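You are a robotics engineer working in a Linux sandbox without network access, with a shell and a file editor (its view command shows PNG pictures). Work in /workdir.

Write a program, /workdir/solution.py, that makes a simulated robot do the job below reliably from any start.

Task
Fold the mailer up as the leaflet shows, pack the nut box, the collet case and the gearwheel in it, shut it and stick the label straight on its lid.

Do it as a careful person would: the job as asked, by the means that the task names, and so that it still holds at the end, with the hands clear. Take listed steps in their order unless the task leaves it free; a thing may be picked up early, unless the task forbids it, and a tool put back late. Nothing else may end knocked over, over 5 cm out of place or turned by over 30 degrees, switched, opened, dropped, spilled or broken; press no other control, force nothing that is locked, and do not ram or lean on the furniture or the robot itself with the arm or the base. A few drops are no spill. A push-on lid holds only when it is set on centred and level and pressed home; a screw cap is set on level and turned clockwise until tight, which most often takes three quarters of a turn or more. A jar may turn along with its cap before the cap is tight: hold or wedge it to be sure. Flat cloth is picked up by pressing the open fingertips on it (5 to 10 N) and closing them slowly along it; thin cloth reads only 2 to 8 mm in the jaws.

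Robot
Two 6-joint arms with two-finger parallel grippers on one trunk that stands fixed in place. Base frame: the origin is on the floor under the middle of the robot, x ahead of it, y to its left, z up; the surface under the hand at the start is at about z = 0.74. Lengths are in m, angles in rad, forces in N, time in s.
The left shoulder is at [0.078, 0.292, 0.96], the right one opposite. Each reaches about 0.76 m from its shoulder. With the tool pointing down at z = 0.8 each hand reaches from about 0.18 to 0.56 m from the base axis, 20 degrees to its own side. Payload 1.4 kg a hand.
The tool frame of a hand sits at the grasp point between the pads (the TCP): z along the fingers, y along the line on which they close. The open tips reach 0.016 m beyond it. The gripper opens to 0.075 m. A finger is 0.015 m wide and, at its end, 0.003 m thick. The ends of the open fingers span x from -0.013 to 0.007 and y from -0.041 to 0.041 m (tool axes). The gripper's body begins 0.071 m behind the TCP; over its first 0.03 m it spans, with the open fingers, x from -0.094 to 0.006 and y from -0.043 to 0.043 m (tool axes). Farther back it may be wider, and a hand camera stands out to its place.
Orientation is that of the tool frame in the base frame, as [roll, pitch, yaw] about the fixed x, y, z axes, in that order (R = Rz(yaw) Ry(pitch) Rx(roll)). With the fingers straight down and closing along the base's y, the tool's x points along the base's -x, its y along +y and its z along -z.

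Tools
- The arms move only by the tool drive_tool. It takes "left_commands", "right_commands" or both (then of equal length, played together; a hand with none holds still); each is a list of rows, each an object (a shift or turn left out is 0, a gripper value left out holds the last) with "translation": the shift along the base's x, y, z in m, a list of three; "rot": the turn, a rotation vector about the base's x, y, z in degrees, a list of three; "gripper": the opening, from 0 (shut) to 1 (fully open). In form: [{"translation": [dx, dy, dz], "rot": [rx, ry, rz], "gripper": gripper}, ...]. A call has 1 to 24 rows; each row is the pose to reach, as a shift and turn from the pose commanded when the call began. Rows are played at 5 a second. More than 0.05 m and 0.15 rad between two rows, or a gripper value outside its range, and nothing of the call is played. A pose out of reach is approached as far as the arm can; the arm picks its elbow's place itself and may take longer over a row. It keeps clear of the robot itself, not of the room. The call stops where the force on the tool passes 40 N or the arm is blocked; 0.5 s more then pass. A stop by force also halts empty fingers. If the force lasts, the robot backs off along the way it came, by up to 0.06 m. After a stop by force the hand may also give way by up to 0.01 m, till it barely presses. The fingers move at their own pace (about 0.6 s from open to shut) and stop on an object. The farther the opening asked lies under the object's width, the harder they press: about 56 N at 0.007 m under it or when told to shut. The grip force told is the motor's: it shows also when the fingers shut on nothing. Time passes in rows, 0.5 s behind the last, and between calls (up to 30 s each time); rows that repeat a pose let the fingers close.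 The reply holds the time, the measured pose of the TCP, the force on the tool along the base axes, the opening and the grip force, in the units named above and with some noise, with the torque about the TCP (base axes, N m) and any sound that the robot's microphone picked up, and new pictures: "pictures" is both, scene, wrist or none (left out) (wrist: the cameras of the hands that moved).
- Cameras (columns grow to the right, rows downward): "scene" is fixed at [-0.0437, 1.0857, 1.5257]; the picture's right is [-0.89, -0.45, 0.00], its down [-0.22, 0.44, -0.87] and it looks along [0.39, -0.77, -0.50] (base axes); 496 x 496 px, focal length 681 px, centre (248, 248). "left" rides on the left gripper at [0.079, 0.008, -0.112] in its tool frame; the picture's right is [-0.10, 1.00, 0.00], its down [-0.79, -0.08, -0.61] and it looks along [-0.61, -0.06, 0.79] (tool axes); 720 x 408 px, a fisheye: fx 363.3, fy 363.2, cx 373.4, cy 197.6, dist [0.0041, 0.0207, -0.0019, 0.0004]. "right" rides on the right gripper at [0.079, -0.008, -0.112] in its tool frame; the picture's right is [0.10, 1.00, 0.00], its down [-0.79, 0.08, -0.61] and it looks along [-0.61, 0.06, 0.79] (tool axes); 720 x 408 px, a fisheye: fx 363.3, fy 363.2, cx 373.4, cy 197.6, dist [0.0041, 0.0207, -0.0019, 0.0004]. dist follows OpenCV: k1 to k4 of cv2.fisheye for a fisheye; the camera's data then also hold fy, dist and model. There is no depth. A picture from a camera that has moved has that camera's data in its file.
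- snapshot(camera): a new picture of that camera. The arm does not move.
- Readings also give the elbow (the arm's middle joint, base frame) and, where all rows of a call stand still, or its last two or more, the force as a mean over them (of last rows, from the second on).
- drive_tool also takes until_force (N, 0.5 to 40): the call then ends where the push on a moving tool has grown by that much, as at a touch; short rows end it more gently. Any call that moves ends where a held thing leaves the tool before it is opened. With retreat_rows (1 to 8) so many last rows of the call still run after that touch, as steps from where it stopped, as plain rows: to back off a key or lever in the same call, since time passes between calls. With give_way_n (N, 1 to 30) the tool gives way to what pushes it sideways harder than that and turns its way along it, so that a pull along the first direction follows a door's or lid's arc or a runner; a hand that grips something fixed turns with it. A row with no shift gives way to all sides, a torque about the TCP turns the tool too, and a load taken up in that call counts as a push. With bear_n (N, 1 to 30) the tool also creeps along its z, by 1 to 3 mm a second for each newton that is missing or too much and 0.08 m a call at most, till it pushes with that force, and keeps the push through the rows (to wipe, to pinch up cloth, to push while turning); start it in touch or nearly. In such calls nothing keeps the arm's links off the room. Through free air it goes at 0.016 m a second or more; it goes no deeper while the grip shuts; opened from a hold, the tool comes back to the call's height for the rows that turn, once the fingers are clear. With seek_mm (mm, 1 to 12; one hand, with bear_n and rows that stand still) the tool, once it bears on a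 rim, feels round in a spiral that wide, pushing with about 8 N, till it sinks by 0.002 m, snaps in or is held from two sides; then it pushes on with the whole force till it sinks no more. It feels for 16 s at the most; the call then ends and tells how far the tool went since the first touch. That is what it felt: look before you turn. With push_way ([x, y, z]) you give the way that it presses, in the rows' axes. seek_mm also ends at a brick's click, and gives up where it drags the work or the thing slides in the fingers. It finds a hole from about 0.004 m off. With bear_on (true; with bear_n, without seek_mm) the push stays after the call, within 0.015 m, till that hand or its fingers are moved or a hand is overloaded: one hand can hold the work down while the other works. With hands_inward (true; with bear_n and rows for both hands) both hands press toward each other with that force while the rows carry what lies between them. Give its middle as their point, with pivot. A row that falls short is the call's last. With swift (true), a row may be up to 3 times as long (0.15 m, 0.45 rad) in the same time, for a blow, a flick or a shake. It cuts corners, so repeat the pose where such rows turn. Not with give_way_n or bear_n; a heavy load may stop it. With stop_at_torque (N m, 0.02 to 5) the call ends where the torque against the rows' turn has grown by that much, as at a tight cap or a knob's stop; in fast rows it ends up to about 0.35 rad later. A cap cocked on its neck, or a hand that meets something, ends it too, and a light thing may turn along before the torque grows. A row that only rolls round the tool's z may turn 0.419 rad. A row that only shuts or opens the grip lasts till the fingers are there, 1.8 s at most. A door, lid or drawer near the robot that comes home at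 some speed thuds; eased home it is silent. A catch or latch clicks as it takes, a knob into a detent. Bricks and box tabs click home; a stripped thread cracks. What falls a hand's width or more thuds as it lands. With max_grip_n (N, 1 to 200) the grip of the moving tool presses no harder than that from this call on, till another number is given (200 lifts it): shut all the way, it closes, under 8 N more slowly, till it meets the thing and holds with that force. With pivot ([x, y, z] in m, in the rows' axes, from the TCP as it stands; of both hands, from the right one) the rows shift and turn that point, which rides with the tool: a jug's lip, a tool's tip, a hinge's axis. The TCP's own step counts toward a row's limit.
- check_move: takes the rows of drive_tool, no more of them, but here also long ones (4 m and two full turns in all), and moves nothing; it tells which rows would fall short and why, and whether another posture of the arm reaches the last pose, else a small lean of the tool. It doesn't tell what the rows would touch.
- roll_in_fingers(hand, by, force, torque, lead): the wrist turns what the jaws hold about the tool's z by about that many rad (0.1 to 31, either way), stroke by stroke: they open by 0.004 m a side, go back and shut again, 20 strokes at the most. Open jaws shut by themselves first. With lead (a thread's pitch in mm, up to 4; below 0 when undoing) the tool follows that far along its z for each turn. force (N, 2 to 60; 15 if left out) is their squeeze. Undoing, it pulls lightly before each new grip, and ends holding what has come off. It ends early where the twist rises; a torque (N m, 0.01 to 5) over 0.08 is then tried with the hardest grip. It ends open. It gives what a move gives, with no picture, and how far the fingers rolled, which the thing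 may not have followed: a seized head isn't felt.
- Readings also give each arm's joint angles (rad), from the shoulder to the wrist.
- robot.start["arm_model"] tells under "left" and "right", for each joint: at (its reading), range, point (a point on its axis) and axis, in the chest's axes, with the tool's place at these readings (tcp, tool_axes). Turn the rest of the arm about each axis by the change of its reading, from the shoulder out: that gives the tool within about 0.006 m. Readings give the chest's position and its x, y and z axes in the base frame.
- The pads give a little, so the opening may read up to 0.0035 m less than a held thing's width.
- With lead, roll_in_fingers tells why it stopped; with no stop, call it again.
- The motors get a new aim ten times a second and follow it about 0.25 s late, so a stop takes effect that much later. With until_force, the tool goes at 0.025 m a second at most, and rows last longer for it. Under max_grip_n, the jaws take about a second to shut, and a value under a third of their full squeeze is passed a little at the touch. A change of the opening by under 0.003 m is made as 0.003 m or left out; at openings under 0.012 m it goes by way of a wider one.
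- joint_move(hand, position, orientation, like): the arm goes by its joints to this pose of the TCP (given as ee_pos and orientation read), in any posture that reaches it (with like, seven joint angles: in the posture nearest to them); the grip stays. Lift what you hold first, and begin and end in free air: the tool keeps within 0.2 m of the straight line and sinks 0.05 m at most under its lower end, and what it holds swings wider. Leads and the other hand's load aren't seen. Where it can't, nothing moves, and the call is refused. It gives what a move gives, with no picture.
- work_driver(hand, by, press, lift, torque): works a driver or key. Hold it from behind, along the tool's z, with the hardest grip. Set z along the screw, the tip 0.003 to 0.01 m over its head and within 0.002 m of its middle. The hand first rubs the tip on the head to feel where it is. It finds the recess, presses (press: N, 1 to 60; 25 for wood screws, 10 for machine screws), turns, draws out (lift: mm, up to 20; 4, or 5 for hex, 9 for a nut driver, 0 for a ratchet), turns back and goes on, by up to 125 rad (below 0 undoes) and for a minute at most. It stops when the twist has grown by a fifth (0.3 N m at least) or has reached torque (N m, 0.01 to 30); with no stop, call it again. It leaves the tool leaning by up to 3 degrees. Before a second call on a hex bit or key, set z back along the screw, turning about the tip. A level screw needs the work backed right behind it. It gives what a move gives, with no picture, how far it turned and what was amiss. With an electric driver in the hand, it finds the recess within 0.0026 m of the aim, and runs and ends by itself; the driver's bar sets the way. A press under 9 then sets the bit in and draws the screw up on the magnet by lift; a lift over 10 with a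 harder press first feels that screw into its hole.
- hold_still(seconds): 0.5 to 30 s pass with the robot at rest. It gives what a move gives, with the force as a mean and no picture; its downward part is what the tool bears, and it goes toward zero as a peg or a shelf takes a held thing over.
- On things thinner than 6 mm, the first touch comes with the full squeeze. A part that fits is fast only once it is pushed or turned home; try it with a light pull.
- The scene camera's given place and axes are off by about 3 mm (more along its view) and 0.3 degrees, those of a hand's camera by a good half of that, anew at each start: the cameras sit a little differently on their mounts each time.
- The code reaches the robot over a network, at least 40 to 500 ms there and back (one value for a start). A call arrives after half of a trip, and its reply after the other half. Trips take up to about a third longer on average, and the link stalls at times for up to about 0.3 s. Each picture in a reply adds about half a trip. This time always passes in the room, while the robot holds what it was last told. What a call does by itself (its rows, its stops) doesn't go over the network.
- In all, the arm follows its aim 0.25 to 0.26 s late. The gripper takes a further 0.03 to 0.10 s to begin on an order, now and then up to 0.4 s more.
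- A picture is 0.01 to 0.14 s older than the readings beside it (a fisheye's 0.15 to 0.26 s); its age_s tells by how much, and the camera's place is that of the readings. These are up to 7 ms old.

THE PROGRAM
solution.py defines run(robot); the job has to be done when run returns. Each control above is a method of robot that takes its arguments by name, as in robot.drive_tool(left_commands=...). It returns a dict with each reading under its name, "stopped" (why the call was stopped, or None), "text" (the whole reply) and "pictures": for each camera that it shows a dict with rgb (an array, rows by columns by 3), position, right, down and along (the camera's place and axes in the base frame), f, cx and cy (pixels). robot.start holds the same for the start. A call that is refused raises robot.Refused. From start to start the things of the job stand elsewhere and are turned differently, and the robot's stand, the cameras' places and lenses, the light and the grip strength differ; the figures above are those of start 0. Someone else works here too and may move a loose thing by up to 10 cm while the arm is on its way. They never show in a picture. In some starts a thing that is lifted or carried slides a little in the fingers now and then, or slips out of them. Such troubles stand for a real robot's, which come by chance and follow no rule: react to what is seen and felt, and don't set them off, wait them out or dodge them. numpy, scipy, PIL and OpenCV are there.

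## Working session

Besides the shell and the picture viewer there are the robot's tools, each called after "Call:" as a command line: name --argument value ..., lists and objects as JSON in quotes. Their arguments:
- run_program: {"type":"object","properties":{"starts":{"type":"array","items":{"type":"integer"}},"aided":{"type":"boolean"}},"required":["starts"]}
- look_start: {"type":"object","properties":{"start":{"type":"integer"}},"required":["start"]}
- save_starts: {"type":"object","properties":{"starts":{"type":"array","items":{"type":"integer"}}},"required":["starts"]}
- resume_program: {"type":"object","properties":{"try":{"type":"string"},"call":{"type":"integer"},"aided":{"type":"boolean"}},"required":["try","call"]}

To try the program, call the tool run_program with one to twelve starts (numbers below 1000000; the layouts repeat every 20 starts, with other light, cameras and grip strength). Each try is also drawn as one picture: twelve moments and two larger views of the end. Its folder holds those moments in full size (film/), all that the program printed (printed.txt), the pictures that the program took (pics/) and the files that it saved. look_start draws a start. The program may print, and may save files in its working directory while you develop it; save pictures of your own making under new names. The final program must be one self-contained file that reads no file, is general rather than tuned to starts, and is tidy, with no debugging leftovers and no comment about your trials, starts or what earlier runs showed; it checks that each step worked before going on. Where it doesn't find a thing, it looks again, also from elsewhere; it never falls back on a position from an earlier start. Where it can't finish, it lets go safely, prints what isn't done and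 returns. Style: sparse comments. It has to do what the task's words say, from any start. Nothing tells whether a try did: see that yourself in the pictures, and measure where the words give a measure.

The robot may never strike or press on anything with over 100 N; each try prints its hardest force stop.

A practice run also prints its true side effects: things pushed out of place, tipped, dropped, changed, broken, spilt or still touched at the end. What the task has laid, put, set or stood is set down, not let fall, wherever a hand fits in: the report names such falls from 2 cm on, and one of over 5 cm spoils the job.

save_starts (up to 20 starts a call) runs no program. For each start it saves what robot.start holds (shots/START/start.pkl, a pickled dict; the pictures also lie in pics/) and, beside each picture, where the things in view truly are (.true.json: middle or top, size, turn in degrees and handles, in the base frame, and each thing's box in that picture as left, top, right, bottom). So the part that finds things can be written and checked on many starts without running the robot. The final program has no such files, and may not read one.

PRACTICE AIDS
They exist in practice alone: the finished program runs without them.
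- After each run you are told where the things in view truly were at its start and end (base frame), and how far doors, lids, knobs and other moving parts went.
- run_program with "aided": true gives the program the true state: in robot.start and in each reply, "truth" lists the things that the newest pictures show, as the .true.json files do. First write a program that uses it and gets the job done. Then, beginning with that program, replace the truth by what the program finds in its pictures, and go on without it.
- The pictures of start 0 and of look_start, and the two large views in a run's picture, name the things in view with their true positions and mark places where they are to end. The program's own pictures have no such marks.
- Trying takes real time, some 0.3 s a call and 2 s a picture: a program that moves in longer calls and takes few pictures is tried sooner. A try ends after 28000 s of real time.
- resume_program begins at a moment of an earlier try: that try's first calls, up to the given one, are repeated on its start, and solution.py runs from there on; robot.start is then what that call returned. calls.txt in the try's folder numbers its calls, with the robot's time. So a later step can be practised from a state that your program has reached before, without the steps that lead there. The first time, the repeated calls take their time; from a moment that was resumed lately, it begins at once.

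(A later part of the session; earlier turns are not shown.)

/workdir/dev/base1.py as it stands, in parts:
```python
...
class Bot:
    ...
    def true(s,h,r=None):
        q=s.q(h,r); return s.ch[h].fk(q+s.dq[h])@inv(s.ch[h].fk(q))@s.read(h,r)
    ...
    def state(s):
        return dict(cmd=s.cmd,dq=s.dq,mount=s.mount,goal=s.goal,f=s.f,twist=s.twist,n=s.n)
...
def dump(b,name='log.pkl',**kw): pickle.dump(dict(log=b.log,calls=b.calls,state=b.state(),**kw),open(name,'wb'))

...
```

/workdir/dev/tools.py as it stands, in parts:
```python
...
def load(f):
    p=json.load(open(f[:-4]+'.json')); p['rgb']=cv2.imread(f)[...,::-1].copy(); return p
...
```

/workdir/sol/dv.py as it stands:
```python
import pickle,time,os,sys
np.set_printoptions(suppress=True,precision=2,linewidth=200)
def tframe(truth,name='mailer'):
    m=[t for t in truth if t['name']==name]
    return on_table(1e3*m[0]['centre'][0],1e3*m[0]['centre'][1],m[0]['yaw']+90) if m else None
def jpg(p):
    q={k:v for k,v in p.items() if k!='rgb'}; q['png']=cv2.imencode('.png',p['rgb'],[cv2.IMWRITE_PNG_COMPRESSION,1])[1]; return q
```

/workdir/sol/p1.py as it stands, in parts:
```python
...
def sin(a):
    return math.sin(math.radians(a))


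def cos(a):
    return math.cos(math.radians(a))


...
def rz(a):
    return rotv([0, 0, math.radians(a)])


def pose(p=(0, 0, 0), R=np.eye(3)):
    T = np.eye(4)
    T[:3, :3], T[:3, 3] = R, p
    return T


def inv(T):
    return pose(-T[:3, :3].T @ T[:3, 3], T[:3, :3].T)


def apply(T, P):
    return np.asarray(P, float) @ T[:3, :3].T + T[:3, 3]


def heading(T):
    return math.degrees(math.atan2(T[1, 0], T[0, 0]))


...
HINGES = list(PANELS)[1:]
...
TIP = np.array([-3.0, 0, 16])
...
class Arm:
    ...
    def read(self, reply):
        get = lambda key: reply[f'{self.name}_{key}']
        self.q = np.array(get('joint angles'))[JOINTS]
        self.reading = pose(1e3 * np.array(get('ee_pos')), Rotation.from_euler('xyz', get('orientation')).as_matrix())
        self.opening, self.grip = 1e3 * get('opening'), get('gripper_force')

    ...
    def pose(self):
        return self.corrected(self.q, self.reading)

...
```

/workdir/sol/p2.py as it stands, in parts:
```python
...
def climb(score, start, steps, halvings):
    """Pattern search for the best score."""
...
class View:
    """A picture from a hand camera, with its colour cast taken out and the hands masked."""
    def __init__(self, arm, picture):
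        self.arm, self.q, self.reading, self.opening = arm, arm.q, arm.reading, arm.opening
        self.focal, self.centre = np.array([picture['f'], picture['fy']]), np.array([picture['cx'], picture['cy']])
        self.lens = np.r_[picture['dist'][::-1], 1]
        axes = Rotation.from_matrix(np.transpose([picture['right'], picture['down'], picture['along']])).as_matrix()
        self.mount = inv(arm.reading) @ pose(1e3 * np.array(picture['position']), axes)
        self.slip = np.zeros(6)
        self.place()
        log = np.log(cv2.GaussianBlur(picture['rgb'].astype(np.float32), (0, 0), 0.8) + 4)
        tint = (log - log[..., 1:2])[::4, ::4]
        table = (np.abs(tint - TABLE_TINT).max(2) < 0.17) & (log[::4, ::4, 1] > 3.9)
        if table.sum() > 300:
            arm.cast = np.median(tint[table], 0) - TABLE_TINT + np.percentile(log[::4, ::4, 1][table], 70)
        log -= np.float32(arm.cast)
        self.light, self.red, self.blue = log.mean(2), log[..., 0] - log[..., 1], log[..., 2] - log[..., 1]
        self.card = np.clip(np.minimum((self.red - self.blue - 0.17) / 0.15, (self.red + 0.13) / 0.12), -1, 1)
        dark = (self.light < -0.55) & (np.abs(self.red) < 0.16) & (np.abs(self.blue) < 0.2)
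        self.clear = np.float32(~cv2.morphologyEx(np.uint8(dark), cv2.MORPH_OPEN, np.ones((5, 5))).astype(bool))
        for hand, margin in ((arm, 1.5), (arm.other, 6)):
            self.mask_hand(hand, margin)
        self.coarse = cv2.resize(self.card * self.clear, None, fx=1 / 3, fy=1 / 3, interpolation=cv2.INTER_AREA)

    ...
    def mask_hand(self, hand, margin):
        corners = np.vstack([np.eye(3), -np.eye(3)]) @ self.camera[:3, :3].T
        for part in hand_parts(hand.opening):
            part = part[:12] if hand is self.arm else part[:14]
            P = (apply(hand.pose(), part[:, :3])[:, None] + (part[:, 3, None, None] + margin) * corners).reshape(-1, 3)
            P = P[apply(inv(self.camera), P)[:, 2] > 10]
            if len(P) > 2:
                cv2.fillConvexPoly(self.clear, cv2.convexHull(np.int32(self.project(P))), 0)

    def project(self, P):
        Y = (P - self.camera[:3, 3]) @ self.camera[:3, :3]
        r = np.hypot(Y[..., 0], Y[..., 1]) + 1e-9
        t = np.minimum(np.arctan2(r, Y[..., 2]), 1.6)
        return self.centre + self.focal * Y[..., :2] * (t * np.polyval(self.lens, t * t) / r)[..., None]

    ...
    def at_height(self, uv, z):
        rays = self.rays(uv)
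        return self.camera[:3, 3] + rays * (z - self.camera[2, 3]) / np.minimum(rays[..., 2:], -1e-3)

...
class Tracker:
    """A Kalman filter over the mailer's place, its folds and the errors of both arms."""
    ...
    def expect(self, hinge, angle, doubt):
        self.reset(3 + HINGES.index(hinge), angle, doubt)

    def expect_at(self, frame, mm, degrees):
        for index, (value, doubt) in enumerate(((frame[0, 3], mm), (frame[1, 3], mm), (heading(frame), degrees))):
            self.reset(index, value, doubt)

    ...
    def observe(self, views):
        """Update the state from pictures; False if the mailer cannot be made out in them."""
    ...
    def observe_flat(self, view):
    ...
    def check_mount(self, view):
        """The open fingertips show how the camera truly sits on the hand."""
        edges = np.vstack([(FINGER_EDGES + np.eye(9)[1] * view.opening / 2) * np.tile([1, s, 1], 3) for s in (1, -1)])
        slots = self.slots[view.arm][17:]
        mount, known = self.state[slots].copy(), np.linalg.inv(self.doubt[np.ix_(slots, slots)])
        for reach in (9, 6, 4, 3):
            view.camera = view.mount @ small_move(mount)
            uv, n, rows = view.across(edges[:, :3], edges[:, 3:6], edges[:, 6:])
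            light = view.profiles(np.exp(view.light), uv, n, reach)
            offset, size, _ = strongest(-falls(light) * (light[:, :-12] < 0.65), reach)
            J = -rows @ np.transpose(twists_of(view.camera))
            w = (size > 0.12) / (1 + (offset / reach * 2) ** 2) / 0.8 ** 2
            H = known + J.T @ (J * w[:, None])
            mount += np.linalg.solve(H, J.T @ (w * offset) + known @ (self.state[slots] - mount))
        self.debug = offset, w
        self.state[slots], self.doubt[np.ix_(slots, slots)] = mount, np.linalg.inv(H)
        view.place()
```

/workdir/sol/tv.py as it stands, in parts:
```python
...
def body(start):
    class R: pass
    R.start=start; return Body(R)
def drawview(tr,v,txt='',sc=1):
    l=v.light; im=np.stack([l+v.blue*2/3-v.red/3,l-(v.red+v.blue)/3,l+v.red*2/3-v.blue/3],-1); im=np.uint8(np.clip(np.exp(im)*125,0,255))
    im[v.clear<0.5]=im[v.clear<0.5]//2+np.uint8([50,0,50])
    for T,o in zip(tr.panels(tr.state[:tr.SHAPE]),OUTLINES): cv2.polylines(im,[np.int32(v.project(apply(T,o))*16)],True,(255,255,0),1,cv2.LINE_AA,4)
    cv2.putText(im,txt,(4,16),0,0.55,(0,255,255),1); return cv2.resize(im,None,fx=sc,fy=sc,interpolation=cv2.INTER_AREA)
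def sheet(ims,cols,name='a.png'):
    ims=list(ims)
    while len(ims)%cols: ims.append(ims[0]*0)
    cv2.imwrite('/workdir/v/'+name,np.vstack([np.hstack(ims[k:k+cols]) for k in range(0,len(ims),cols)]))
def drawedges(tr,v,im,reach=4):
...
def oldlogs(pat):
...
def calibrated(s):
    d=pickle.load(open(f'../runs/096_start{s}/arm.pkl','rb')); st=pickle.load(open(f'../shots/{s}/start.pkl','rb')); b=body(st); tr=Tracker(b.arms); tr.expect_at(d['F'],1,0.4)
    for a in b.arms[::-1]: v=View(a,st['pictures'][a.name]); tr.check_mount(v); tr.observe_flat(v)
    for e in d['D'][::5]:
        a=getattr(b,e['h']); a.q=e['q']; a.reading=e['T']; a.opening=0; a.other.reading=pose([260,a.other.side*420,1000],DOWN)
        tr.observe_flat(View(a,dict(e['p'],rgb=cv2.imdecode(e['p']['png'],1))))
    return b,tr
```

```bash
cd /workdir/sol; python3 - <<'E'
s=open('p2.py').read()
old="""        self.clear = np.float32(~cv2.morphologyEx(np.uint8(dark), cv2.MORPH_OPEN, np.ones((5, 5))).astype(bool))
"""
new="""        red, blue = cv2.blur(self.red, (5, 5)), cv2.blur(self.blue, (5, 5))
        brown = (self.card > -0.5) & ((red < np.interp(self.light, [-1, -0.5], [0, 0.04])) | (blue > -0.8 * red))
        self.clear = np.float32(cv2.morphologyEx(np.uint8(dark | brown), cv2.MORPH_OPEN, np.ones((7, 7))) == 0)
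"""
assert old in s
s=s.replace(old,new).replace("        self.debug = offset, w\n","")
open('p2.py','w').write(s)
E
cat > t11.py <<'E'
exec(open('tv.py').read())
import copy
b,tr=calibrated(9); st0,d0=tr.state.copy(),tr.doubt.copy(); rng=np.random.default_rng(0); ims=[]; N=0
L=[e for e in oldlogs('0[6-9]?_start9') if e[8]<1.5]
print(len(L)); cand=[]
for (r,i,c,p,rd,F,folds,seen,tilt) in L:
    for a in b.arms: a.read(rd)
    a=getattr(b,c); tip=apply(inv(F)@a.pose(),TIP)
    if tip[2]>75 and len(seen)>=3: cand.append((r,i,c,p,rd,F,folds,seen,tilt))
print(len(cand))
for (r,i,c,p,rd,F,folds,seen,tilt) in cand[::max(1,len(cand)//36)]:
    for a in b.arms: a.read(rd)
    tr.state[:]=st0; tr.doubt=d0.copy(); a=getattr(b,c)
    tr.expect_at(F@pose([*rng.normal(size=2)*4,0],rz(rng.normal()*2)),6,3)
    for h in HINGES:
        f=folds.get(h,0); d=10 if abs(f)>3 and abs(f-89)>3 else 2; tr.expect(h,f+rng.normal()*d*0.8,d)
    t=time.process_time(); v=View(a,p); ok=tr.observe([v]); t=time.process_time()-t
    e={h:round(tr.folds[h]-seen[h]) for h in seen if abs(tr.folds[h]-seen[h])>4}
    print(len(ims),r[:3],i,c[0],ok,f'{tr.fit:.2f} t{t:.1f}',(tr.state[:3]-[F[0,3],F[1,3],heading(F)]).round(1),e)
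    ims.append(drawedges(tr,v,drawview(tr,v,f'{len(ims)}')))
pickle.dump(ims,open('/tmp/ims.pkl','wb'))
E
python3 t11.py
```

```text
336
145
0 060 0 r True 0.84 t0.1 [-0.5 -2.8 -0.1] {}
1 060 13 r True 0.77 t0.3 [ 1.8 -0.9 -0. ] {}
2 063 7 r True 0.62 t0.3 [-4.6  6.3  0.2] {}
3 064 5 r True 0.86 t0.4 [-1.  -1.5  0.2] {}
4 066 2 r True 0.74 t0.3 [-1.6  0.4  0. ] {'left front ear': -9, 'front': 16}
5 068 5 r True 0.89 t0.3 [ 1.3 -1.9 -0.1] {'right front ear': -17}
6 071 3 r True 0.83 t0.4 [-1.9 -0.6  1.2] {}
7 076 15 r False 0.23 t0.5 [5.3 0.5 2.1] {'right top': 9, 'front': 11}
8 078 20 l True 0.90 t0.2 [0.8 0.4 0.5] {'right inner': 7, 'right top': 13, 'right wing': 8}
9 079 14 l True 0.87 t0.3 [-1.4  0.1  0.1] {'right top': 11, 'left front ear': -16}
10 081 3 l True 0.85 t0.3 [1.4 0.6 0.1] {'right inner': -4}
11 082 14 l True 0.85 t0.2 [-1.1 -1.8 -0.3] {'left top': 7, 'right top': 11, 'right inner': 8}
12 083 7 l True 0.81 t0.2 [ 0.1 -0.9  0.1] {'right top': 14}
13 083 15 r True 0.70 t0.2 [-1.9 -0.5 -0.1] {'right wing': 6, 'right top': -9}
14 084 1 l True 0.73 t0.3 [-1.8 -1.4 -1.4] {'right wing': -24}
15 084 15 r True 0.77 t0.3 [ 0.3 -2.9 -0.3] {'right wing': -31, 'right inner': 8}
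16 085 1 r True 0.80 t0.3 [-2.2 -1.2  0. ] {'right top': 9}
17 085 6 l True 0.86 t0.3 [0.5 1.1 0.5] {'left wing': 4, 'right top': -13, 'right inner': -9}
18 085 13 l True 0.69 t0.3 [-0.3  0.1  0.4] {'right top': 7, 'right inner': 8, 'right wing': -9, 'left wing': 16}
19 086 6 l True 0.77 t0.3 [0.1 1.1 0.2] {'left wing': 11, 'right wing': 8, 'right top': 6}
20 087 0 l True 0.87 t0.3 [-2.5 -4.8 -0.5] {'right top': 8, 'right inner': -10}
21 087 11 l True 0.64 t0.3 [-0.4  1.2 -0.8] {'lid': -5, 'flap': 7, 'right wing': 4}
22 088 0 l True 0.72 t0.5 [-3.2 -3.  -0.2] {'right wing': -12}
23 088 5 l True 0.80 t0.2 [-2.1 -1.4 -0.5] {'right wing': -7}
24 089 3 l True 0.87 t0.3 [-0.4 -0.1  0.4] {'right top': -6, 'right inner': 13, 'right back ear': -4}
25 089 10 l False 0.56 t0.6 [ 5.6 -1.6 -0.5] {'flap': 14, 'lid': 4, 'right wing': -5}
26 089 18 l False 0.35 t0.4 [ 4.7 -7.5 -0.4] {'right wing': -4}
27 090 3 r True 0.61 t0.2 [-1.8 -1.9 -2.1] {'right top': 11, 'right inner': 5}
28 090 8 r True 0.74 t0.3 [-2.7 -0.6  1.3] {'left wing': 10, 'flap': -11, 'right wing': 7, 'right top': 8}
29 091 4 r True 0.89 t0.3 [-1.   1.  -0.1] {'left wing': 12, 'right inner': 9}
30 091 9 r True 0.92 t0.3 [-0.7 -1.  -0.2] {'right wing': -8, 'right top': -11}
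31 091 13 r True 0.90 t0.3 [-0.3 -0.6 -0.1] {'right top': 7, 'left wing': -11, 'right wing': 6}
32 092 3 r True 0.78 t0.3 [-2.4 -4.2  0.5] {'left wing': 15, 'right top': -6, 'right inner': -14}
33 093 4 l True 0.83 t0.2 [ 0.7 -2.4 -0.2] {'right inner': -5}
34 094 1 l False 0.43 t0.5 [ 0.4 -5.1 -0.2] {'right top': 19, 'right inner': -13, 'left wing': -5}
35 094 6 r True 0.67 t0.3 [-1.5 -3.9 -0.1] {}
36 094 10 l True 0.83 t0.3 [-1.1 -0.8 -0.3] {'right top': 11, 'right inner': 4}
```

```bash
cd /workdir/sol; python3 -c "
exec(open('tv.py').read())
ims=pickle.load(open('/tmp/ims.pkl','rb')); sheet([ims[i] for i in (4,5,7,14,25,31)],2)"
```

```text
(no output)
```

View /workdir/v/a.png

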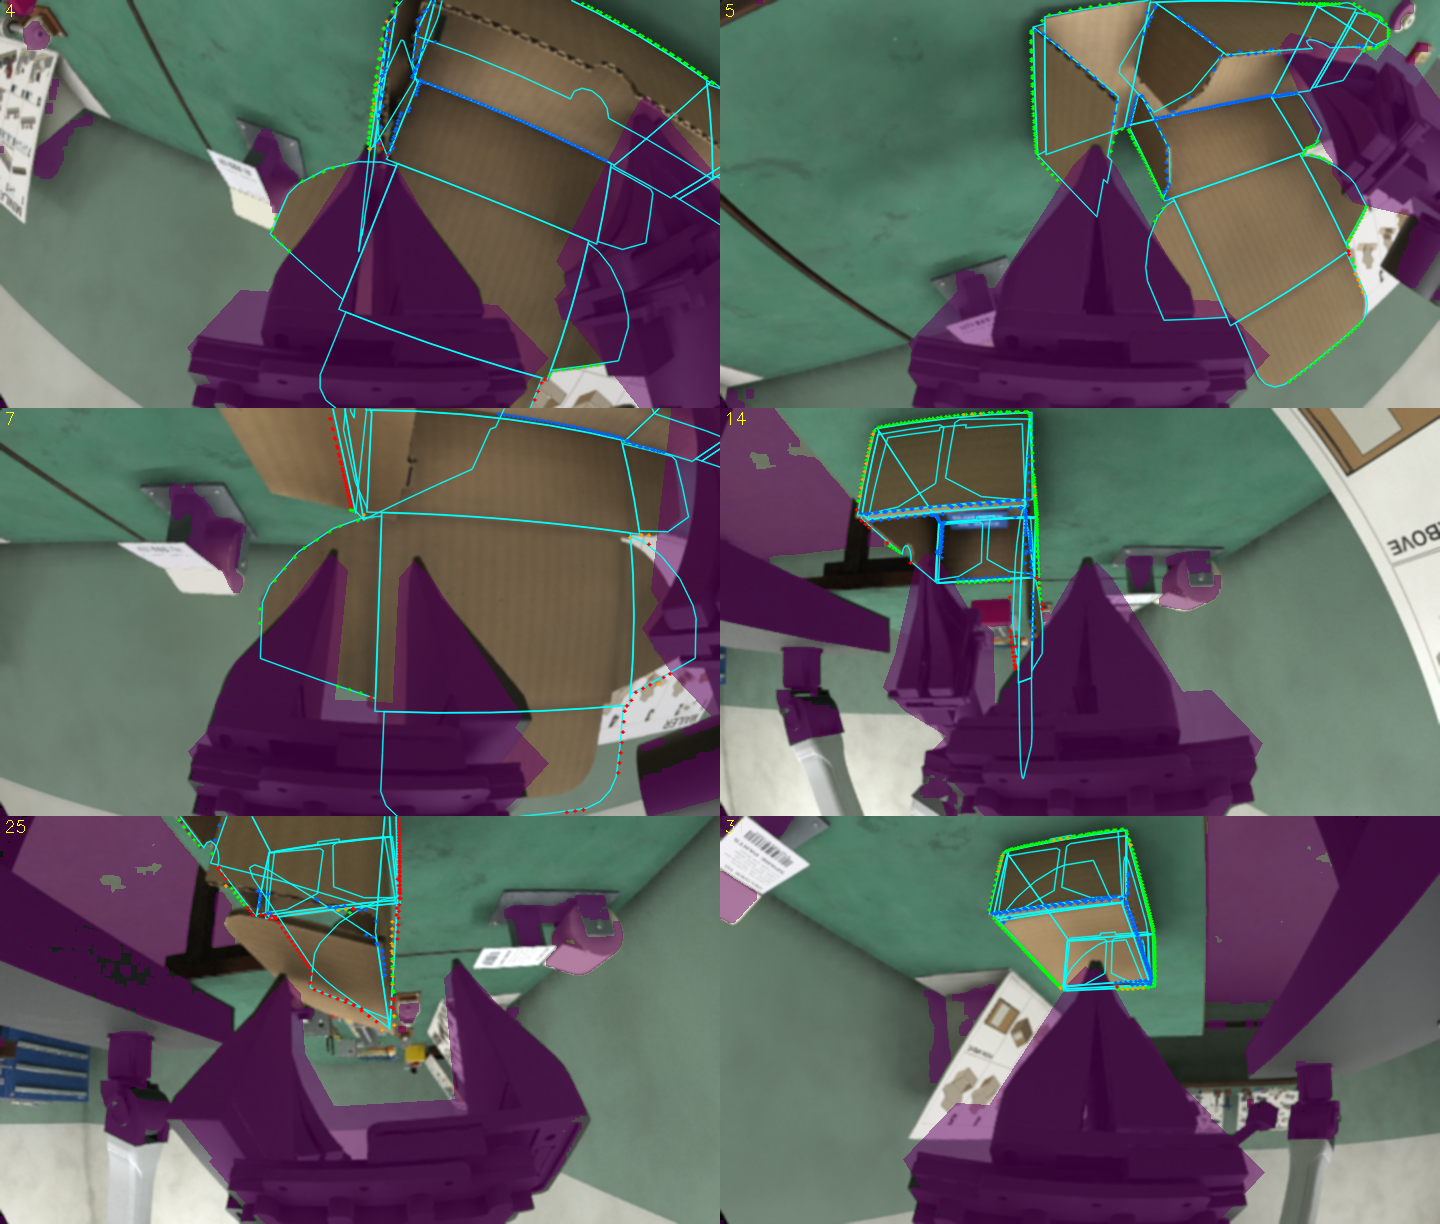

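```bash
cd /workdir/sol; cat > t12.py <<'E'
exec(open('tv.py').read())
ims=[]
for s in(0,6,13,17):
    st=pickle.load(open(f'../shots/{s}/start.pkl','rb')); b=body(st)
    ims.append(st['pictures']['left' if s!=13 else 'right']['rgb'][...,::-1].copy())
sheet(ims,2)
print([{k:v for k,v in t.items()} for t in json.load(open('../shots/6/pics/000_scene.true.json'))['things'] if not t['name'].startswith('mailer ')])
E
python3 t12.py
```

```text
[{'name': 'mailer', 'centre': [0.452, -0.025, 0.741], 'size': [0.166, 0.103, 0.003], 'yaw': -99.0, 'tilt': 0, 'foot_top_z': [0.74, 0.743], 'box': [275, 212, 377, 269]}, {'name': 'nut box', 'centre': [0.472, 0.337, 0.748], 'size': [0.056, 0.036, 0.017], 'yaw': 110.0, 'tilt': 0, 'foot_top_z': [0.74, 0.757], 'box': [156, 319, 196, 359]}, {'name': 'collet case', 'centre': [0.377, 0.195, 0.748], 'size': [0.06, 0.038, 0.017], 'yaw': -77.0, 'tilt': 0, 'foot_top_z': [0.74, 0.757], 'box': [267, 299, 305, 336]}, {'name': 'gearwheel', 'centre': [0.388, 0.279, 0.748], 'size': [0.039, 0.039, 0.017], 'yaw': 157.0, 'tilt': 0, 'foot_top_z': [0.74, 0.757], 'box': [230, 333, 259, 359]}, {'name': 'label', 'centre': [0.61, -0.28, 0.806], 'size': [0.06, 0.085, 0.0], 'yaw': -90.0, 'tilt': 0, 'foot_top_z': [0.805, 0.806]}, {'name': 'motor module', 'centre': [0.29, -0.581, 0.766], 'size': [0.058, 0.038, 0.051], 'yaw': -90.0, 'tilt': 0, 'foot_top_z': [0.74, 0.791]}, {'name': 'red gear guard', 'centre': [0.39, -0.585, 0.765], 'size': [0.039, 0.086, 0.051], 'yaw': -90.0, 'tilt': 0, 'foot_top_z': [0.74, 0.791], 'box': [461, 117, 475, 144]}, {'name': 'headstock', 'centre': [0.319, -0.675, 0.776], 'size': [0.044, 0.099, 0.072], 'yaw': -90.0, 'tilt': 0, 'foot_top_z': [0.74, 0.812]}]
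```

View /workdir/v/a.png

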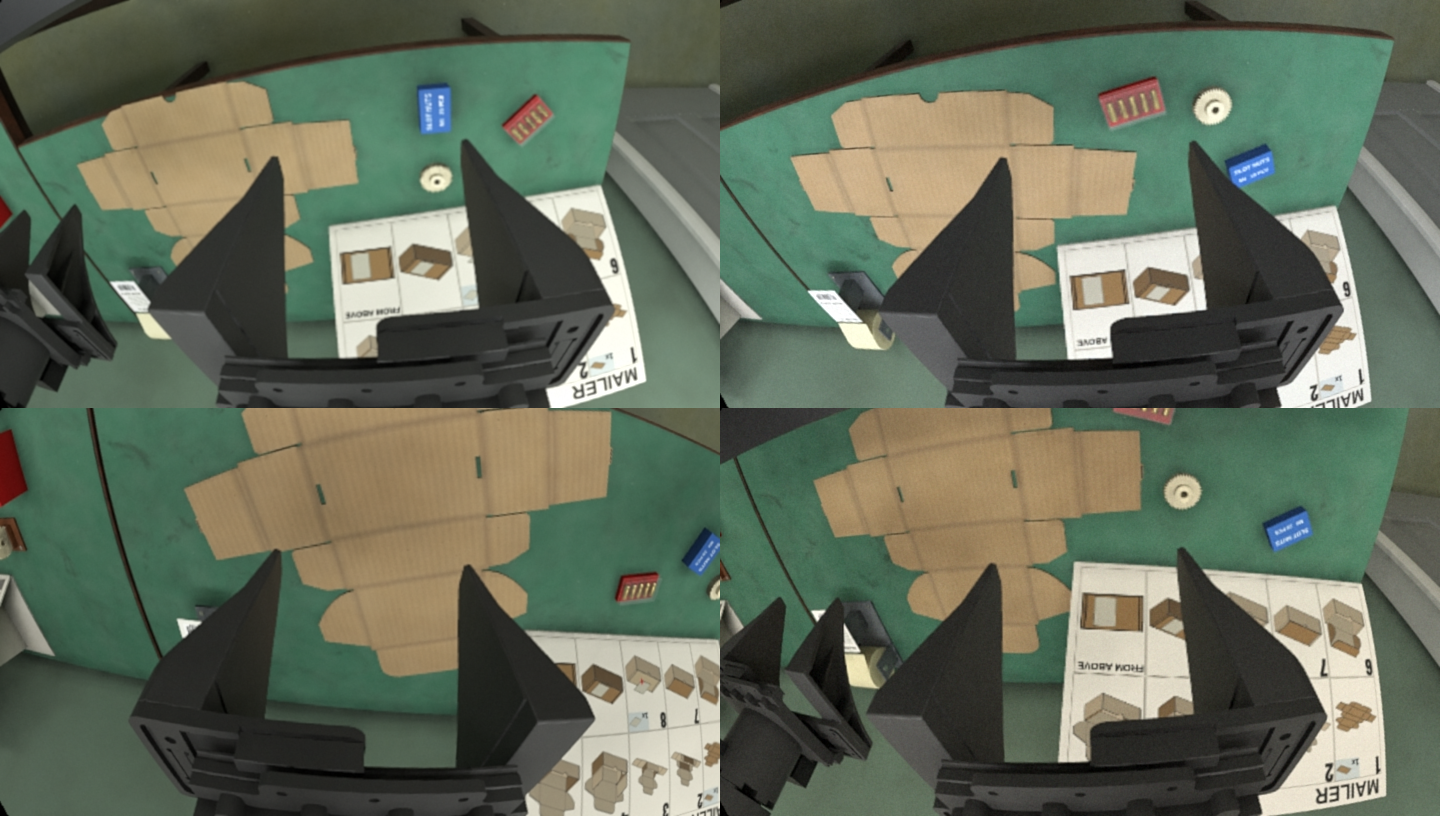

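```bash
cd /workdir; df -h . | tail -1; du -sh runs; ls runs/096_start9 runs/096_start9/pics | head -24; head -5 runs/096_start9/calls.txt; cat runs/096_start9/pics/$(ls runs/096_start9/pics | grep json | sed -n 6p) | head -c 700; cat dev/clear.py | head -40; cat dev/tools.py
```

```text
/dev/vda        252G  2.8G   79G   4% /
1.3G	runs
runs/096_start9:
arm.pkl
calls.txt
film
film.png
pics
printed.txt
solution.py

runs/096_start9/pics:
000_left.json
000_left.png
000_right.json
000_right.png
000_scene.json
000_scene.png
007_left.json
007_left.png
010_left.json
010_left.png
012_left.json
012_left.png
015_left.json
015_left.png
1 5.4 s drive_tool
2 8.4 s drive_tool
3 14.0 s drive_tool
4 18.3 s drive_tool
5 18.4 s snapshot
{"position": [0.2748, -0.0773, 0.9671], "right": [0.126, 0.964, -0.234], "down": [0.4606, 0.152, 0.8745], "along": [0.8786, -0.218, -0.4249], "f": 363.3, "cx": 373.4, "cy": 197.6, "fy": 363.2, "dist": [0.0041, 0.0207, -0.0019, 0.0004], "model": "fisheye", "age_s": 0.205}from scipy.spatial import ConvexHull
import itertools
def _box(x,y,z): return np.array(list(itertools.product(x,y,z)),float)
def _cyl(c,r,z): return np.array([(c+r*math.cos(a),r*math.sin(a),k) for a in np.arange(8)*math.pi/4+math.pi/8 for k in z])
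class Cvx:
    def __init__(s,name,V,step=0.007):
        s.name=name; s.V=np.array(V)/1e3; H=ConvexHull(s.V); s.E=np.unique(np.round(H.equations,6),axis=0); P=[]
        for t in H.simplices:
            a,b,c=s.V[t]; n=int(max(np.linalg.norm(a-b),np.linalg.norm(a-c),np.linalg.norm(b-c))/step)+1
            P+=[a+(b-a)*i/n+(c-a)*j/n for i in range(n+1) for j in range(n+1-i)]
        P=np.array(P); s.P=P[np.unique(np.round(P/step*1.5),axis=0,return_index=True)[1]]; s.P=np.r_[s.P,s.V]
    def d(s,P): return (P@s.E[:,:3].T+s.E[:,3]).max(1)
def _fing(sg):
    sec=lambda z,x,t:[(a,sg*b,z) for a in(x,4) for b in(0,t)]
    return [Cvx('tip',sec(16,-9,3)+sec(0,-22,6),0.004),Cvx('fing',sec(0,-22,6)+sec(-20,-42,10),0.005),Cvx('fing2',sec(-20,-42,10)+sec(-44,-75,17)),Cvx('root',_box((-97,5),(0,sg*29),(-62,-44)))]
FING={sg:_fing(sg) for sg in(1,-1)}
BODY=[Cvx('rail',_box((-94,8),(-44,44),(-84,-58))),Cvx('motor',np.r_[_cyl(-44,33,(-84,-175)),_box((-94,-75),(-15,15),(-84,-108))],0.01),Cvx('stalk',_box((-15,80),(-12,12),(-135,-118)),0.01),Cvx('cam',_box((66,100),(-22,22),(-136,-102))),Cvx('wrist',_box((-84,-4),(-45,45),(-275,-175)),0.015)]
def pieces(T,op): return [(c,T@pose([0,sg*op/2,0])) for sg in(1,-1) for c in FING[sg]]+[(c,T) for c in BODY]
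def cloud(pc): return np.concatenate([apply(T,c.P) for c,T in pc])
def dist(pc,P,skip=()):
    best=(9,None,0)
    for c,T in pc:
        if c.name in skip: continue
        d=c.d(apply(inv(T),P)); i=d.argmin()
        if d[i]<best[0]: best=(d[i],c.name,i)
    return best
def _grid(poly):
    g=np.array(list(itertools.product(np.arange(-0.3,0.3,0.006),repeat=2)),np.float32); pl=poly[:,:2].astype(np.float32)
    lo,hi=pl.min(0),pl.max(0); g=g[((g>=lo)&(g<=hi)).all(1)]
    g=[p for p in g if cv2.pointPolygonTest(pl,(float(p[0]),float(p[1])),False)>0]
    for a,b in zip(pl,np.roll(pl,1,0)): g+=list(np.linspace(a,b,int(np.linalg.norm(a-b)/0.004)+2))
    return np.c_[np.array(g),np.full(len(g),0.0015)]
GRID={k:_grid(v[3]) for k,v in PANELS.items()}
def envs(lx,ly):
    X,Y=lx*1e3,ly*1e3
    return [Cvx('table',_box((X-320,X+200),(-900,900),(700,740)),1),Cvx('slab',_box((-200,168),(-470,470),(600,848)),1),
      Cvx('label',_box((X-43,X+43),(Y-30,Y+30),(800,808)),1),Cvx('post',_box((X+5,X+50),(Y-32,Y+32),(740,806)),1),Cvx('disp',np.r_[_box((X+65,X+148),(Y-42,Y+42),(740,800)),_box((X+85,X+125),(Y-35,Y+35),(740,822))],1),
      Cvx('leaflet',[(X-25,Y+y,740) for y in(365,785)]+[(X+168,Y+y,z) for y in(365,785) for z in(740,1005)]+[(X+110,Y+y,1005) for y in(365,785)],1)]
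def margin(ch,T,q):
    q,e=ch.ik(T,q,80)
import json,pickle,glob,sys
exec(open('/workdir/dev/kin.py').read()); exec(open('/workdir/dev/cam.py').read())
np.set_printoptions(suppress=True,precision=4,linewidth=200)
def load(f):
    p=json.load(open(f[:-4]+'.json')); p['rgb']=cv2.imread(f)[...,::-1].copy(); return p
def save(n,im): cv2.imwrite('/workdir/v/'+n,np.ascontiguousarray(im[...,::-1]))
S0=pickle.load(open('/workdir/shots/0/start.pkl','rb'))
CH={h:Chain(S0['arm_model'][h],np.array(S0['chest position'])) for h in('left','right')}
exec(open('/workdir/dev/box.py').read()); exec(open('/workdir/dev/clear.py').read())
TIP=np.array([-0.003,0,0.016])
def aim(tip,yaw=0,pitch=0,roll=0,spin=0,off=TIP):
    R=rz(yaw)@ry(-pitch)@rx(roll)@rz(spin)@DOWN
    return pose(np.asarray(tip,float)-R@off+[0,0,0.009*abs(R[2,0])+0.002*abs(R[2,1])],R)
```

```bash
cd /workdir/sol; python3 - <<'E'
s=open('p2.py').read()
old=s[s.index("        dark = (self.light < -0.55)"):s.index("        self.coarse =")]
new="""        solid = lambda mask, size: cv2.morphologyEx(np.uint8(mask), cv2.MORPH_OPEN, np.ones((size, size))) > 0
        self.free = np.float32(~solid((self.light < -0.55) & (np.abs(self.red) < 0.16) & (np.abs(self.blue) < 0.2), 5))
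        for hand, margin in ((arm, 1.5), (arm.other, 6)):
            self.mask_hand(hand, margin)
        red, blue = cv2.blur(self.red, (5, 5)), cv2.blur(self.blue, (5, 5))
        brown = (self.card > -0.5) & ((red < np.interp(self.light, [-1, -0.5], [0, 0.04])) | (blue > -0.8 * red))
        self.clear = self.free * ~solid(brown, 7)
"""
s=s.replace(old,new).replace("cv2.fillConvexPoly(self.clear,","cv2.fillConvexPoly(self.free,")
add='''

# ---------------------------------------------------------------- loose things

def prism(outline, height):
    return np.array([(x, y, z) for x, y in outline for z in (-height / 2, height / 2)])


def rectangle(length, width):
    return [(a * length / 2, b * width / 2) for a in (-1, 0, 1) for b in (-1, 0, 1)]


SHAPES = {'gearwheel': prism([(19 * cos(a), 19 * sin(a)) for a in range(0, 360, 20)], 10),
          'nut box': prism(rectangle(56, 36), 17), 'collet case': prism(rectangle(60, 38), 17),
          'label': prism(rectangle(85, 60), 0)}
ITEMS = list(SHAPES)[:3]


def colour_of(view, name):
    """How much each pixel looks like this thing, from -1 to 1; print and small parts are closed over."""
    if name == 'nut box':
        like = (view.blue - view.red - 0.65) / 0.3
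    elif name == 'collet case':
        like = np.minimum(view.red - 0.3, view.red + view.blue - 0.1) / 0.12
    elif name == 'gearwheel':
        like = np.minimum(np.minimum(view.light + 0.1, view.red + 0.2) / 0.1, (0.4 - view.red + view.blue) / 0.06)
    else:
        like = np.minimum((view.light - 0.15) / 0.15, (0.14 - np.maximum(np.abs(view.red), -view.blue)) / 0.05)
    return cv2.morphologyEx(np.clip(like, -1, 1), cv2.MORPH_CLOSE, cv2.getStructuringElement(cv2.MORPH_ELLIPSE, (11, 11)))


def fill(view, like, P):
    """The summed likeness within the outline of these points, and the outline's area."""
    hull = cv2.convexHull(np.float32(view.project(P)))[:, 0]
    low, high = np.int32(hull.min(0)) - 1, np.int32(hull.max(0)) + 3
    low, high = np.maximum(low, 0), np.minimum(high, like.shape[::-1])
    if (high <= low).any():
        return 0, 1
    mask = np.zeros(4 * (high - low)[::-1], np.uint8)
    cv2.fillConvexPoly(mask, np.int32((hull - low + 0.375) * 64), 255, shift=4)
    mask = cv2.resize(mask, tuple(high - low), interpolation=cv2.INTER_AREA)
    return (mask * like[low[1]:high[1], low[0]:high[0]]).sum() / 255, cv2.contourArea(hull)


def find_thing(view, name, height, where):
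    """The pose of a thing whose middle is at this height and at a point that `where` accepts, or None."""
    like, shape = colour_of(view, name) * view.free, SHAPES[name]
    posed = lambda p: pose([p[0], p[1], height], rz(p[2]))
    score = lambda p: fill(view, like, apply(posed(p), shape))[0]
    _, _, stats, centres = cv2.connectedComponentsWithStats(np.uint8(like > 0))
    best, found = 0.6, None
    for area, centre in zip(stats[1:, 4], view.at_height(centres[1:], height)):
        if area < 80 or not where(centre) or not 0.4 < area / fill(view, like, centre + shape)[1] < 1.8:
            continue
        starts = [np.r_[centre[:2], yaw] for yaw in (range(-60, 91, 30) if name != 'gearwheel' else [0])]
        place, inside = climb(score, max(starts, key=score), [4, 4, 8 * (name != 'gearwheel')], 4)
        size = fill(view, like, apply(posed(place), shape))[1]
        spill = fill(view, np.maximum(like, 0), apply(posed(place), 1.5 * shape))[0] - inside
        if (inside - 0.5 * spill) / size > best:
            best, found = (inside - 0.5 * spill) / size, posed(place)
    view.debug = best
    return found
'''
if 'loose things' not in s: s+=add
open('p2.py','w').write(s)
E
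cat > t13.py <<'E'
exec(open('tv.py').read())
ims=[]
for s in range(20):
    st=pickle.load(open(f'../shots/{s}/start.pkl','rb')); b=body(st); tr=Tracker(b.arms); o=''; V=[]
    T={t['name']:t for c in('scene','left','right') for t in json.load(open(f'../shots/{s}/pics/000_{c}.true.json'))['things']}
    tr.expect_at(tframe(list(T.values())),1,0.5)
    for a in b.arms[::-1]:
        v=View(a,st['pictures'][a.name]); tr.check_mount(v); tr.observe_flat(v); V.append(v)
    for n in SHAPES:
        o+=' | '+n[:3]
        for v in V:
            z=806 if n=='label' else 746 if n=='gearwheel' else 748.5
            P=find_thing(v,n,z,lambda c:150<c[0]<750 and (c[1]<0 if n=='label' else c[1]>-100))
            if P is not None: o+=f" {v.arm.name[0]}{v.debug:.2f}({P[0,3]-1e3*T[n]['centre'][0]:.0f},{P[1,3]-1e3*T[n]['centre'][1]:.0f},{((heading(P)-T[n]['yaw']+90*(n=='label')+90)%180-90)*(n!='gearwheel'):.0f})"
    print(s,o)
    if s in(0,6): v=V[1]; ims+=[np.uint8(127+127*np.stack([colour_of(v,n) for n in('nut box','gearwheel','collet case')],-1)*v.free[...,None]),cv2.cvtColor(np.uint8(127+127*colour_of(v,'label')*v.free),8)]
sheet(ims,2)
E
python3 t13.py
```

```text
0  | gea r0.69(0,6,-0) l0.90(-65,19,-0) | nut r0.86(-2,2,0) l0.87(-58,-23,24) | col | lab
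1  | gea r0.87(-0,4,-0) l0.87(2,1,-0) | nut r0.89(-0,1,0) l0.92(0,1,-0) | col | lab r0.88(-3,-0,-1)
2  | gea r0.75(2,3,0) l0.94(0,1,0) | nut r0.89(2,-0,3) l0.93(1,1,0) | col | lab r0.95(-3,-1,-1) l0.63(-0,-3,-2)
3  | gea l0.92(-7,-1,0) | nut l0.92(-5,-0,2) | col | lab l0.98(4,-1,0)
4  | gea r0.94(-0,2,-0) l0.94(-2,-1,-0) | nut r0.88(-2,2,0) l0.88(-4,-0,2) | col | lab l0.95(0,1,1)
5  | gea l0.96(-1,3,-0) | nut | col | lab l0.98(2,0,0)
6  | gea l0.91(3,3,0) | nut l0.85(2,1,0) | col | lab
7  | gea r0.88(0,4,-0) | nut r0.88(-1,3,-1) l0.90(-1,1,0) | col | lab l0.98(0,-1,0)
8  | gea l0.94(-5,-0,0) | nut l0.92(-3,1,0) | col | lab l0.96(2,-0,-0)
9  | gea r0.87(1,4,-0) l0.77(3,1,-0) | nut r0.84(2,4,2) l0.65(2,2,2) | col | lab
10  | gea r0.72(-0,7,0) l0.96(0,2,0) | nut | col | lab r0.70(-3,1,-1)
11  | gea r0.88(2,3,0) l0.96(3,1,0) | nut r0.88(2,3,-1) l0.92(3,2,-0) | col | lab l0.88(-1,-2,-2)
12  | gea r0.64(2,6,-0) l0.96(1,3,-0) | nut r0.76(0,2,1) l0.92(1,3,1) | col | lab l0.98(1,-1,-0)
13  | gea l0.85(6,3,0) | nut r0.82(1,5,0) l0.90(3,3,0) | col | lab l0.98(-1,-2,-2)
14  | gea l0.86(-0,2,0) | nut r0.89(-2,1,1) l0.88(-1,-0,0) | col | lab l0.97(1,-0,0)
15  | gea r0.73(1,12,0) l0.89(-3,1,0) | nut r0.89(0,1,0) l0.88(-3,0,0) | col | lab r0.70(34,-336,-2)
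16  | gea l0.81(-4,2,0) | nut r0.84(-2,2,0) | col | lab
17  | gea r0.76(-1,6,-0) l0.95(0,3,-0) | nut r0.83(-4,4,-1) l0.90(-1,4,-0) | col | lab r0.75(45,-335,0)
18  | gea l0.84(5,-1,-0) | nut r0.87(-0,2,1) l0.87(3,1,0) | col | lab r0.68(40,-344,2)
19  | gea r0.73(-2,9,-0) l0.93(1,2,-0) | nut r0.85(-0,3,0) l0.88(1,1,0) | col | lab
```

```bash
cd /workdir/sol; cat > t14.py <<'E'
exec(open('tv.py').read())
ims=[]
for s in(0,6):
    st=pickle.load(open(f'../shots/{s}/start.pkl','rb')); b=body(st); tr=Tracker(b.arms); V=[]
    T={t['name']:t for c in('scene','left','right') for t in json.load(open(f'../shots/{s}/pics/000_{c}.true.json'))['things']}
    tr.expect_at(tframe(list(T.values())),1,0.5)
    for a in b.arms[::-1]:
        v=View(a,st['pictures'][a.name]); tr.check_mount(v); print(tr.observe_flat(v),tr.fit); V.append(v)
    ims.append(drawedges(tr,v,drawview(tr,v)))
    if s==6:
        u=np.int32(v.project(1e3*np.array(T['collet case']['centre']))); sl=np.s_[u[1]-30:u[1]+30:4,u[0]-6:u[0]+30:3]
        print(v.red[sl]); print(v.blue[sl])
sheet(ims,2)
E
python3 t14.py
```

```text
True 0.7817258883248731
False 0.20930232558139536
True 0.9162303664921466
True 0.9534883720930233
[[-0.44 -0.42 -0.41 -0.39 -0.39 -0.4  -0.39 -0.39 -0.41 -0.39 -0.38 -0.38]
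 [-0.42 -0.4  -0.4  -0.41 -0.42 -0.39 -0.34 -0.29 -0.15  0.03 -0.07 -0.34]
 [-0.39 -0.39 -0.36 -0.23 -0.    0.33  0.71  0.95  0.85  0.75  0.6   0.02]
 [ 0.11  0.47  0.92  1.05  0.86  0.75  0.62  0.61  0.59  0.55  0.5   0.2 ]
 [ 0.82  0.69  0.68  0.63  0.53  0.47  0.49  0.5   0.5   0.45  0.48  0.36]
 [ 0.49  0.5   0.5   0.5   0.45  0.36  0.33  0.44  0.31  0.11  0.2   0.42]
 [ 0.45  0.36  0.23  0.31  0.39  0.15  0.1   0.3   0.27  0.09  0.11  0.43]
 [ 0.37  0.24  0.09  0.16  0.36  0.25  0.09  0.18  0.32  0.18  0.08  0.29]
 [ 0.29  0.28  0.11  0.1   0.28  0.29  0.11  0.12  0.3   0.25  0.1   0.16]
 [ 0.2   0.28  0.18  0.08  0.2   0.32  0.15  0.08  0.26  0.39  0.27  0.28]
 [ 0.13  0.32  0.25  0.09  0.12  0.37  0.42  0.34  0.44  0.45  0.4   0.28]
 [ 0.14  0.27  0.43  0.35  0.39  0.37  0.26  0.14  0.   -0.12 -0.19 -0.25]
 [ 0.48  0.34  0.21  0.06 -0.07 -0.18 -0.25 -0.32 -0.37 -0.39 -0.41 -0.42]
 [-0.1  -0.19 -0.26 -0.34 -0.4  -0.43 -0.43 -0.46 -0.45 -0.46 -0.44 -0.43]
 [-0.38 -0.41 -0.44 -0.45 -0.44 -0.45 -0.45 -0.46 -0.46 -0.46 -0.44 -0.43]]
[[-0.19 -0.2  -0.18 -0.18 -0.18 -0.18 -0.18 -0.17 -0.18 -0.18 -0.18 -0.18]
 [-0.2  -0.19 -0.18 -0.18 -0.18 -0.18 -0.17 -0.16 -0.17 -0.17 -0.18 -0.18]
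 [-0.17 -0.18 -0.19 -0.18 -0.16 -0.15 -0.17 -0.1  -0.06 -0.04 -0.05 -0.13]
 [-0.18 -0.17 -0.13 -0.09 -0.06 -0.03 -0.02 -0.03 -0.01 -0.01 -0.02 -0.07]
 [-0.03 -0.02 -0.01 -0.02 -0.02 -0.02 -0.01 -0.   -0.02 -0.08 -0.06 -0.04]
 [-0.01  0.   -0.01 -0.   -0.03 -0.11 -0.12 -0.03 -0.09 -0.26 -0.25 -0.06]
 [-0.01 -0.08 -0.2  -0.13 -0.05 -0.24 -0.28 -0.11 -0.06 -0.24 -0.3  -0.1 ]
 [-0.04 -0.16 -0.3  -0.24 -0.04 -0.13 -0.29 -0.2  -0.04 -0.18 -0.31 -0.21]
 [-0.12 -0.06 -0.27 -0.29 -0.1  -0.1  -0.28 -0.27 -0.07 -0.14 -0.32 -0.29]
 [-0.22 -0.05 -0.18 -0.3  -0.17 -0.05 -0.24 -0.31 -0.14 -0.06 -0.23 -0.24]
 [-0.29 -0.1  -0.13 -0.3  -0.26 -0.06 -0.07 -0.18 -0.07 -0.03 -0.04 -0.06]
 [-0.3  -0.19 -0.06 -0.14 -0.09 -0.03 -0.04 -0.07 -0.08 -0.1  -0.11 -0.13]
 [-0.08 -0.06 -0.05 -0.08 -0.1  -0.11 -0.13 -0.14 -0.17 -0.18 -0.19 -0.19]
 [-0.09 -0.11 -0.13 -0.15 -0.17 -0.19 -0.18 -0.2  -0.21 -0.2  -0.2  -0.19]
 [-0.18 -0.19 -0.2  -0.19 -0.18 -0.2  -0.19 -0.2  -0.19 -0.19 -0.19 -0.19]]
```

View /workdir/v/a.png

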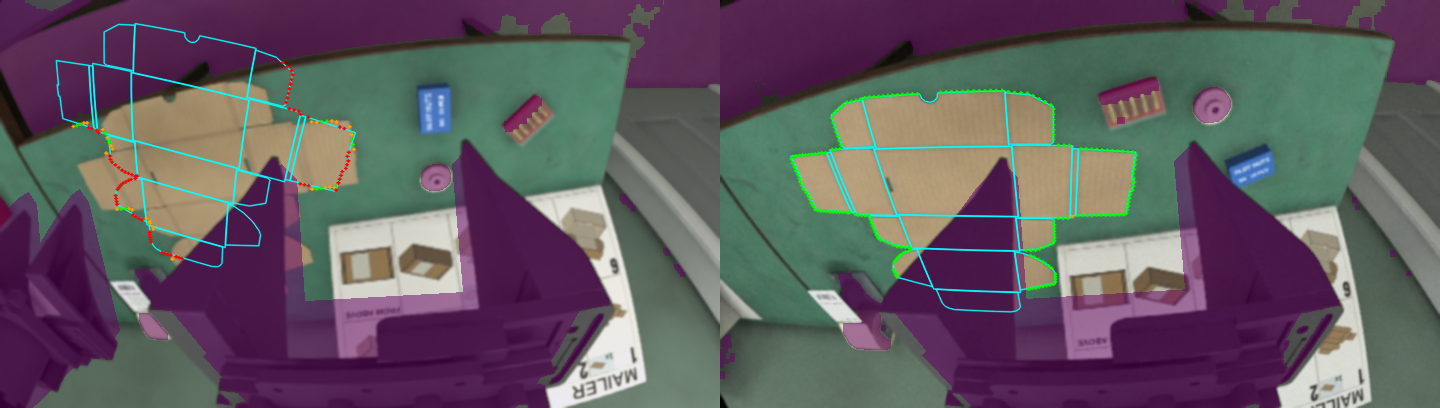

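```bash
cd /workdir/sol; python3 - <<'E'
s=open('p2.py').read()
s=s.replace("""        self.coarse = cv2.resize(self.card * self.clear, None,""","""        card = self.card * self.clear - 0.5 * (self.free - self.clear)
        self.coarse = cv2.resize(card, None,""")
s=s.replace("np.minimum(view.red - 0.3, view.red + view.blue - 0.1) / 0.12","np.minimum(view.red + 0.15, view.red + view.blue - 0.03) / 0.1")
s=s.replace("""    return cv2.morphologyEx(np.clip(like, -1, 1), cv2.MORPH_CLOSE, cv2.getStructuringElement(cv2.MORPH_ELLIPSE, (11, 11)))""",
"""    disc = cv2.getStructuringElement(cv2.MORPH_ELLIPSE, (17, 17))
    return cv2.morphologyEx(np.clip(cv2.medianBlur(like, 3), -1, 1), cv2.MORPH_CLOSE, disc)""")
open('p2.py','w').write(s)
E
sed -i "s/(c\[1\]<0 if n=='label'/(-400<c[1]-tr.state[1]<0 if n=='label'/" t13.py; python3 t13.py | cut -c1-175
```

```text
0  | gea r0.69(0,6,-0) l0.92(0,1,-0) | nut r0.86(-2,2,-0) l0.88(-2,0,-0) | col | lab l0.84(0,-2,0)
1  | gea r0.87(-0,4,-0) l0.88(2,1,-0) | nut r0.87(-0,1,-0) l0.92(0,1,-0) | col | lab r0.88(-3,-0,-1)
2  | gea r0.74(2,3,0) l0.92(0,1,0) | nut r0.89(1,1,2) l0.93(1,1,0) | col | lab r0.95(-2,-1,-1) l0.63(-1,-3,-3)
3  | gea l0.91(-7,-2,0) | nut l0.92(-5,-0,2) | col l0.62(-6,-2,-2) | lab l0.97(5,-1,-0)
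4  | gea r0.94(-0,2,-0) l0.94(-2,-1,-0) | nut r0.85(-1,2,0) l0.88(-4,-0,2) | col r0.63(-4,3,7) | lab l0.96(1,0,0)
5  | gea l0.96(-2,3,-0) | nut | col l0.62(-4,2,-3) | lab l0.98(2,-0,0)
6  | gea l0.91(3,3,0) | nut l0.85(2,1,0) | col l0.64(1,0,-1) | lab
7  | gea r0.88(0,4,-0) | nut r0.86(-1,2,0) l0.91(-1,1,0) | col | lab l0.98(1,-1,0)
8  | gea l0.94(-5,-0,0) | nut l0.92(-3,1,0) | col | lab l0.96(2,-0,0)
9  | gea r0.87(1,4,-0) l0.77(3,1,-0) | nut r0.82(1,4,2) l0.68(2,2,1) | col | lab
10  | gea r0.72(-0,7,0) l0.96(0,2,0) | nut | col l0.76(-2,2,1) | lab r0.70(-3,1,-1)
11  | gea r0.87(2,3,0) l0.96(3,0,0) | nut r0.87(2,3,-1) l0.92(3,2,-0) | col | lab l0.88(-1,-2,-1)
12  | gea r0.64(2,6,-0) l0.97(1,3,-0) | nut r0.76(0,2,2) l0.92(0,3,0) | col | lab l0.98(1,-1,-0)
13  | gea l0.85(6,3,0) | nut r0.80(1,5,-0) l0.90(3,3,0) | col | lab l0.97(-1,-2,-1)
14  | gea l0.86(-0,2,0) | nut r0.89(-2,1,1) l0.88(-1,-0,0) | col | lab l0.96(1,-0,0)
15  | gea r0.76(1,12,0) l0.88(-3,1,0) | nut r0.89(0,1,0) l0.89(-3,0,0) | col | lab
16  | gea l0.81(-4,2,0) | nut r0.84(-2,2,0) | col | lab
17  | gea r0.76(-1,6,-0) l0.95(0,3,-0) | nut r0.81(-4,4,-1) l0.90(-1,4,-0) | col | lab
18  | gea l0.84(5,-0,-0) | nut r0.87(-0,2,1) l0.87(3,1,0) | col | lab
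19  | gea r0.74(-2,8,-0) l0.93(1,2,-0) | nut r0.83(-0,3,0) l0.88(1,1,0) | col l0.69(-1,0,0) | lab
```

```bash
cd /workdir/sol; cat > t15.py <<'E'
exec(open('tv.py').read())
ims=[]
for s in(0,1,2,8,9,12,14,16):
    st=pickle.load(open(f'../shots/{s}/start.pkl','rb')); b=body(st); tr=Tracker(b.arms); V=[]
    T={t['name']:t for c in('scene','left','right') for t in json.load(open(f'../shots/{s}/pics/000_{c}.true.json'))['things']}
    tr.expect_at(tframe(list(T.values())),1,0.5); a=b.left
    v=View(a,st['pictures'][a.name]); tr.check_mount(v); tr.observe_flat(v)
    u=np.int32(v.project(1e3*np.array(T['collet case']['centre']))); c=lambda im:cv2.resize(cv2.getRectSubPix(np.ascontiguousarray(im),(90,90),(float(u[0]),float(u[1]))),None,fx=2,fy=2)
    ims.append(np.vstack([c(st['pictures']['left']['rgb'][...,::-1]),c(cv2.cvtColor(np.uint8(127+127*colour_of(v,'collet case')*v.free),8))]))
sheet(ims,8)
E
python3 t15.py
```

```text
(no output)
```

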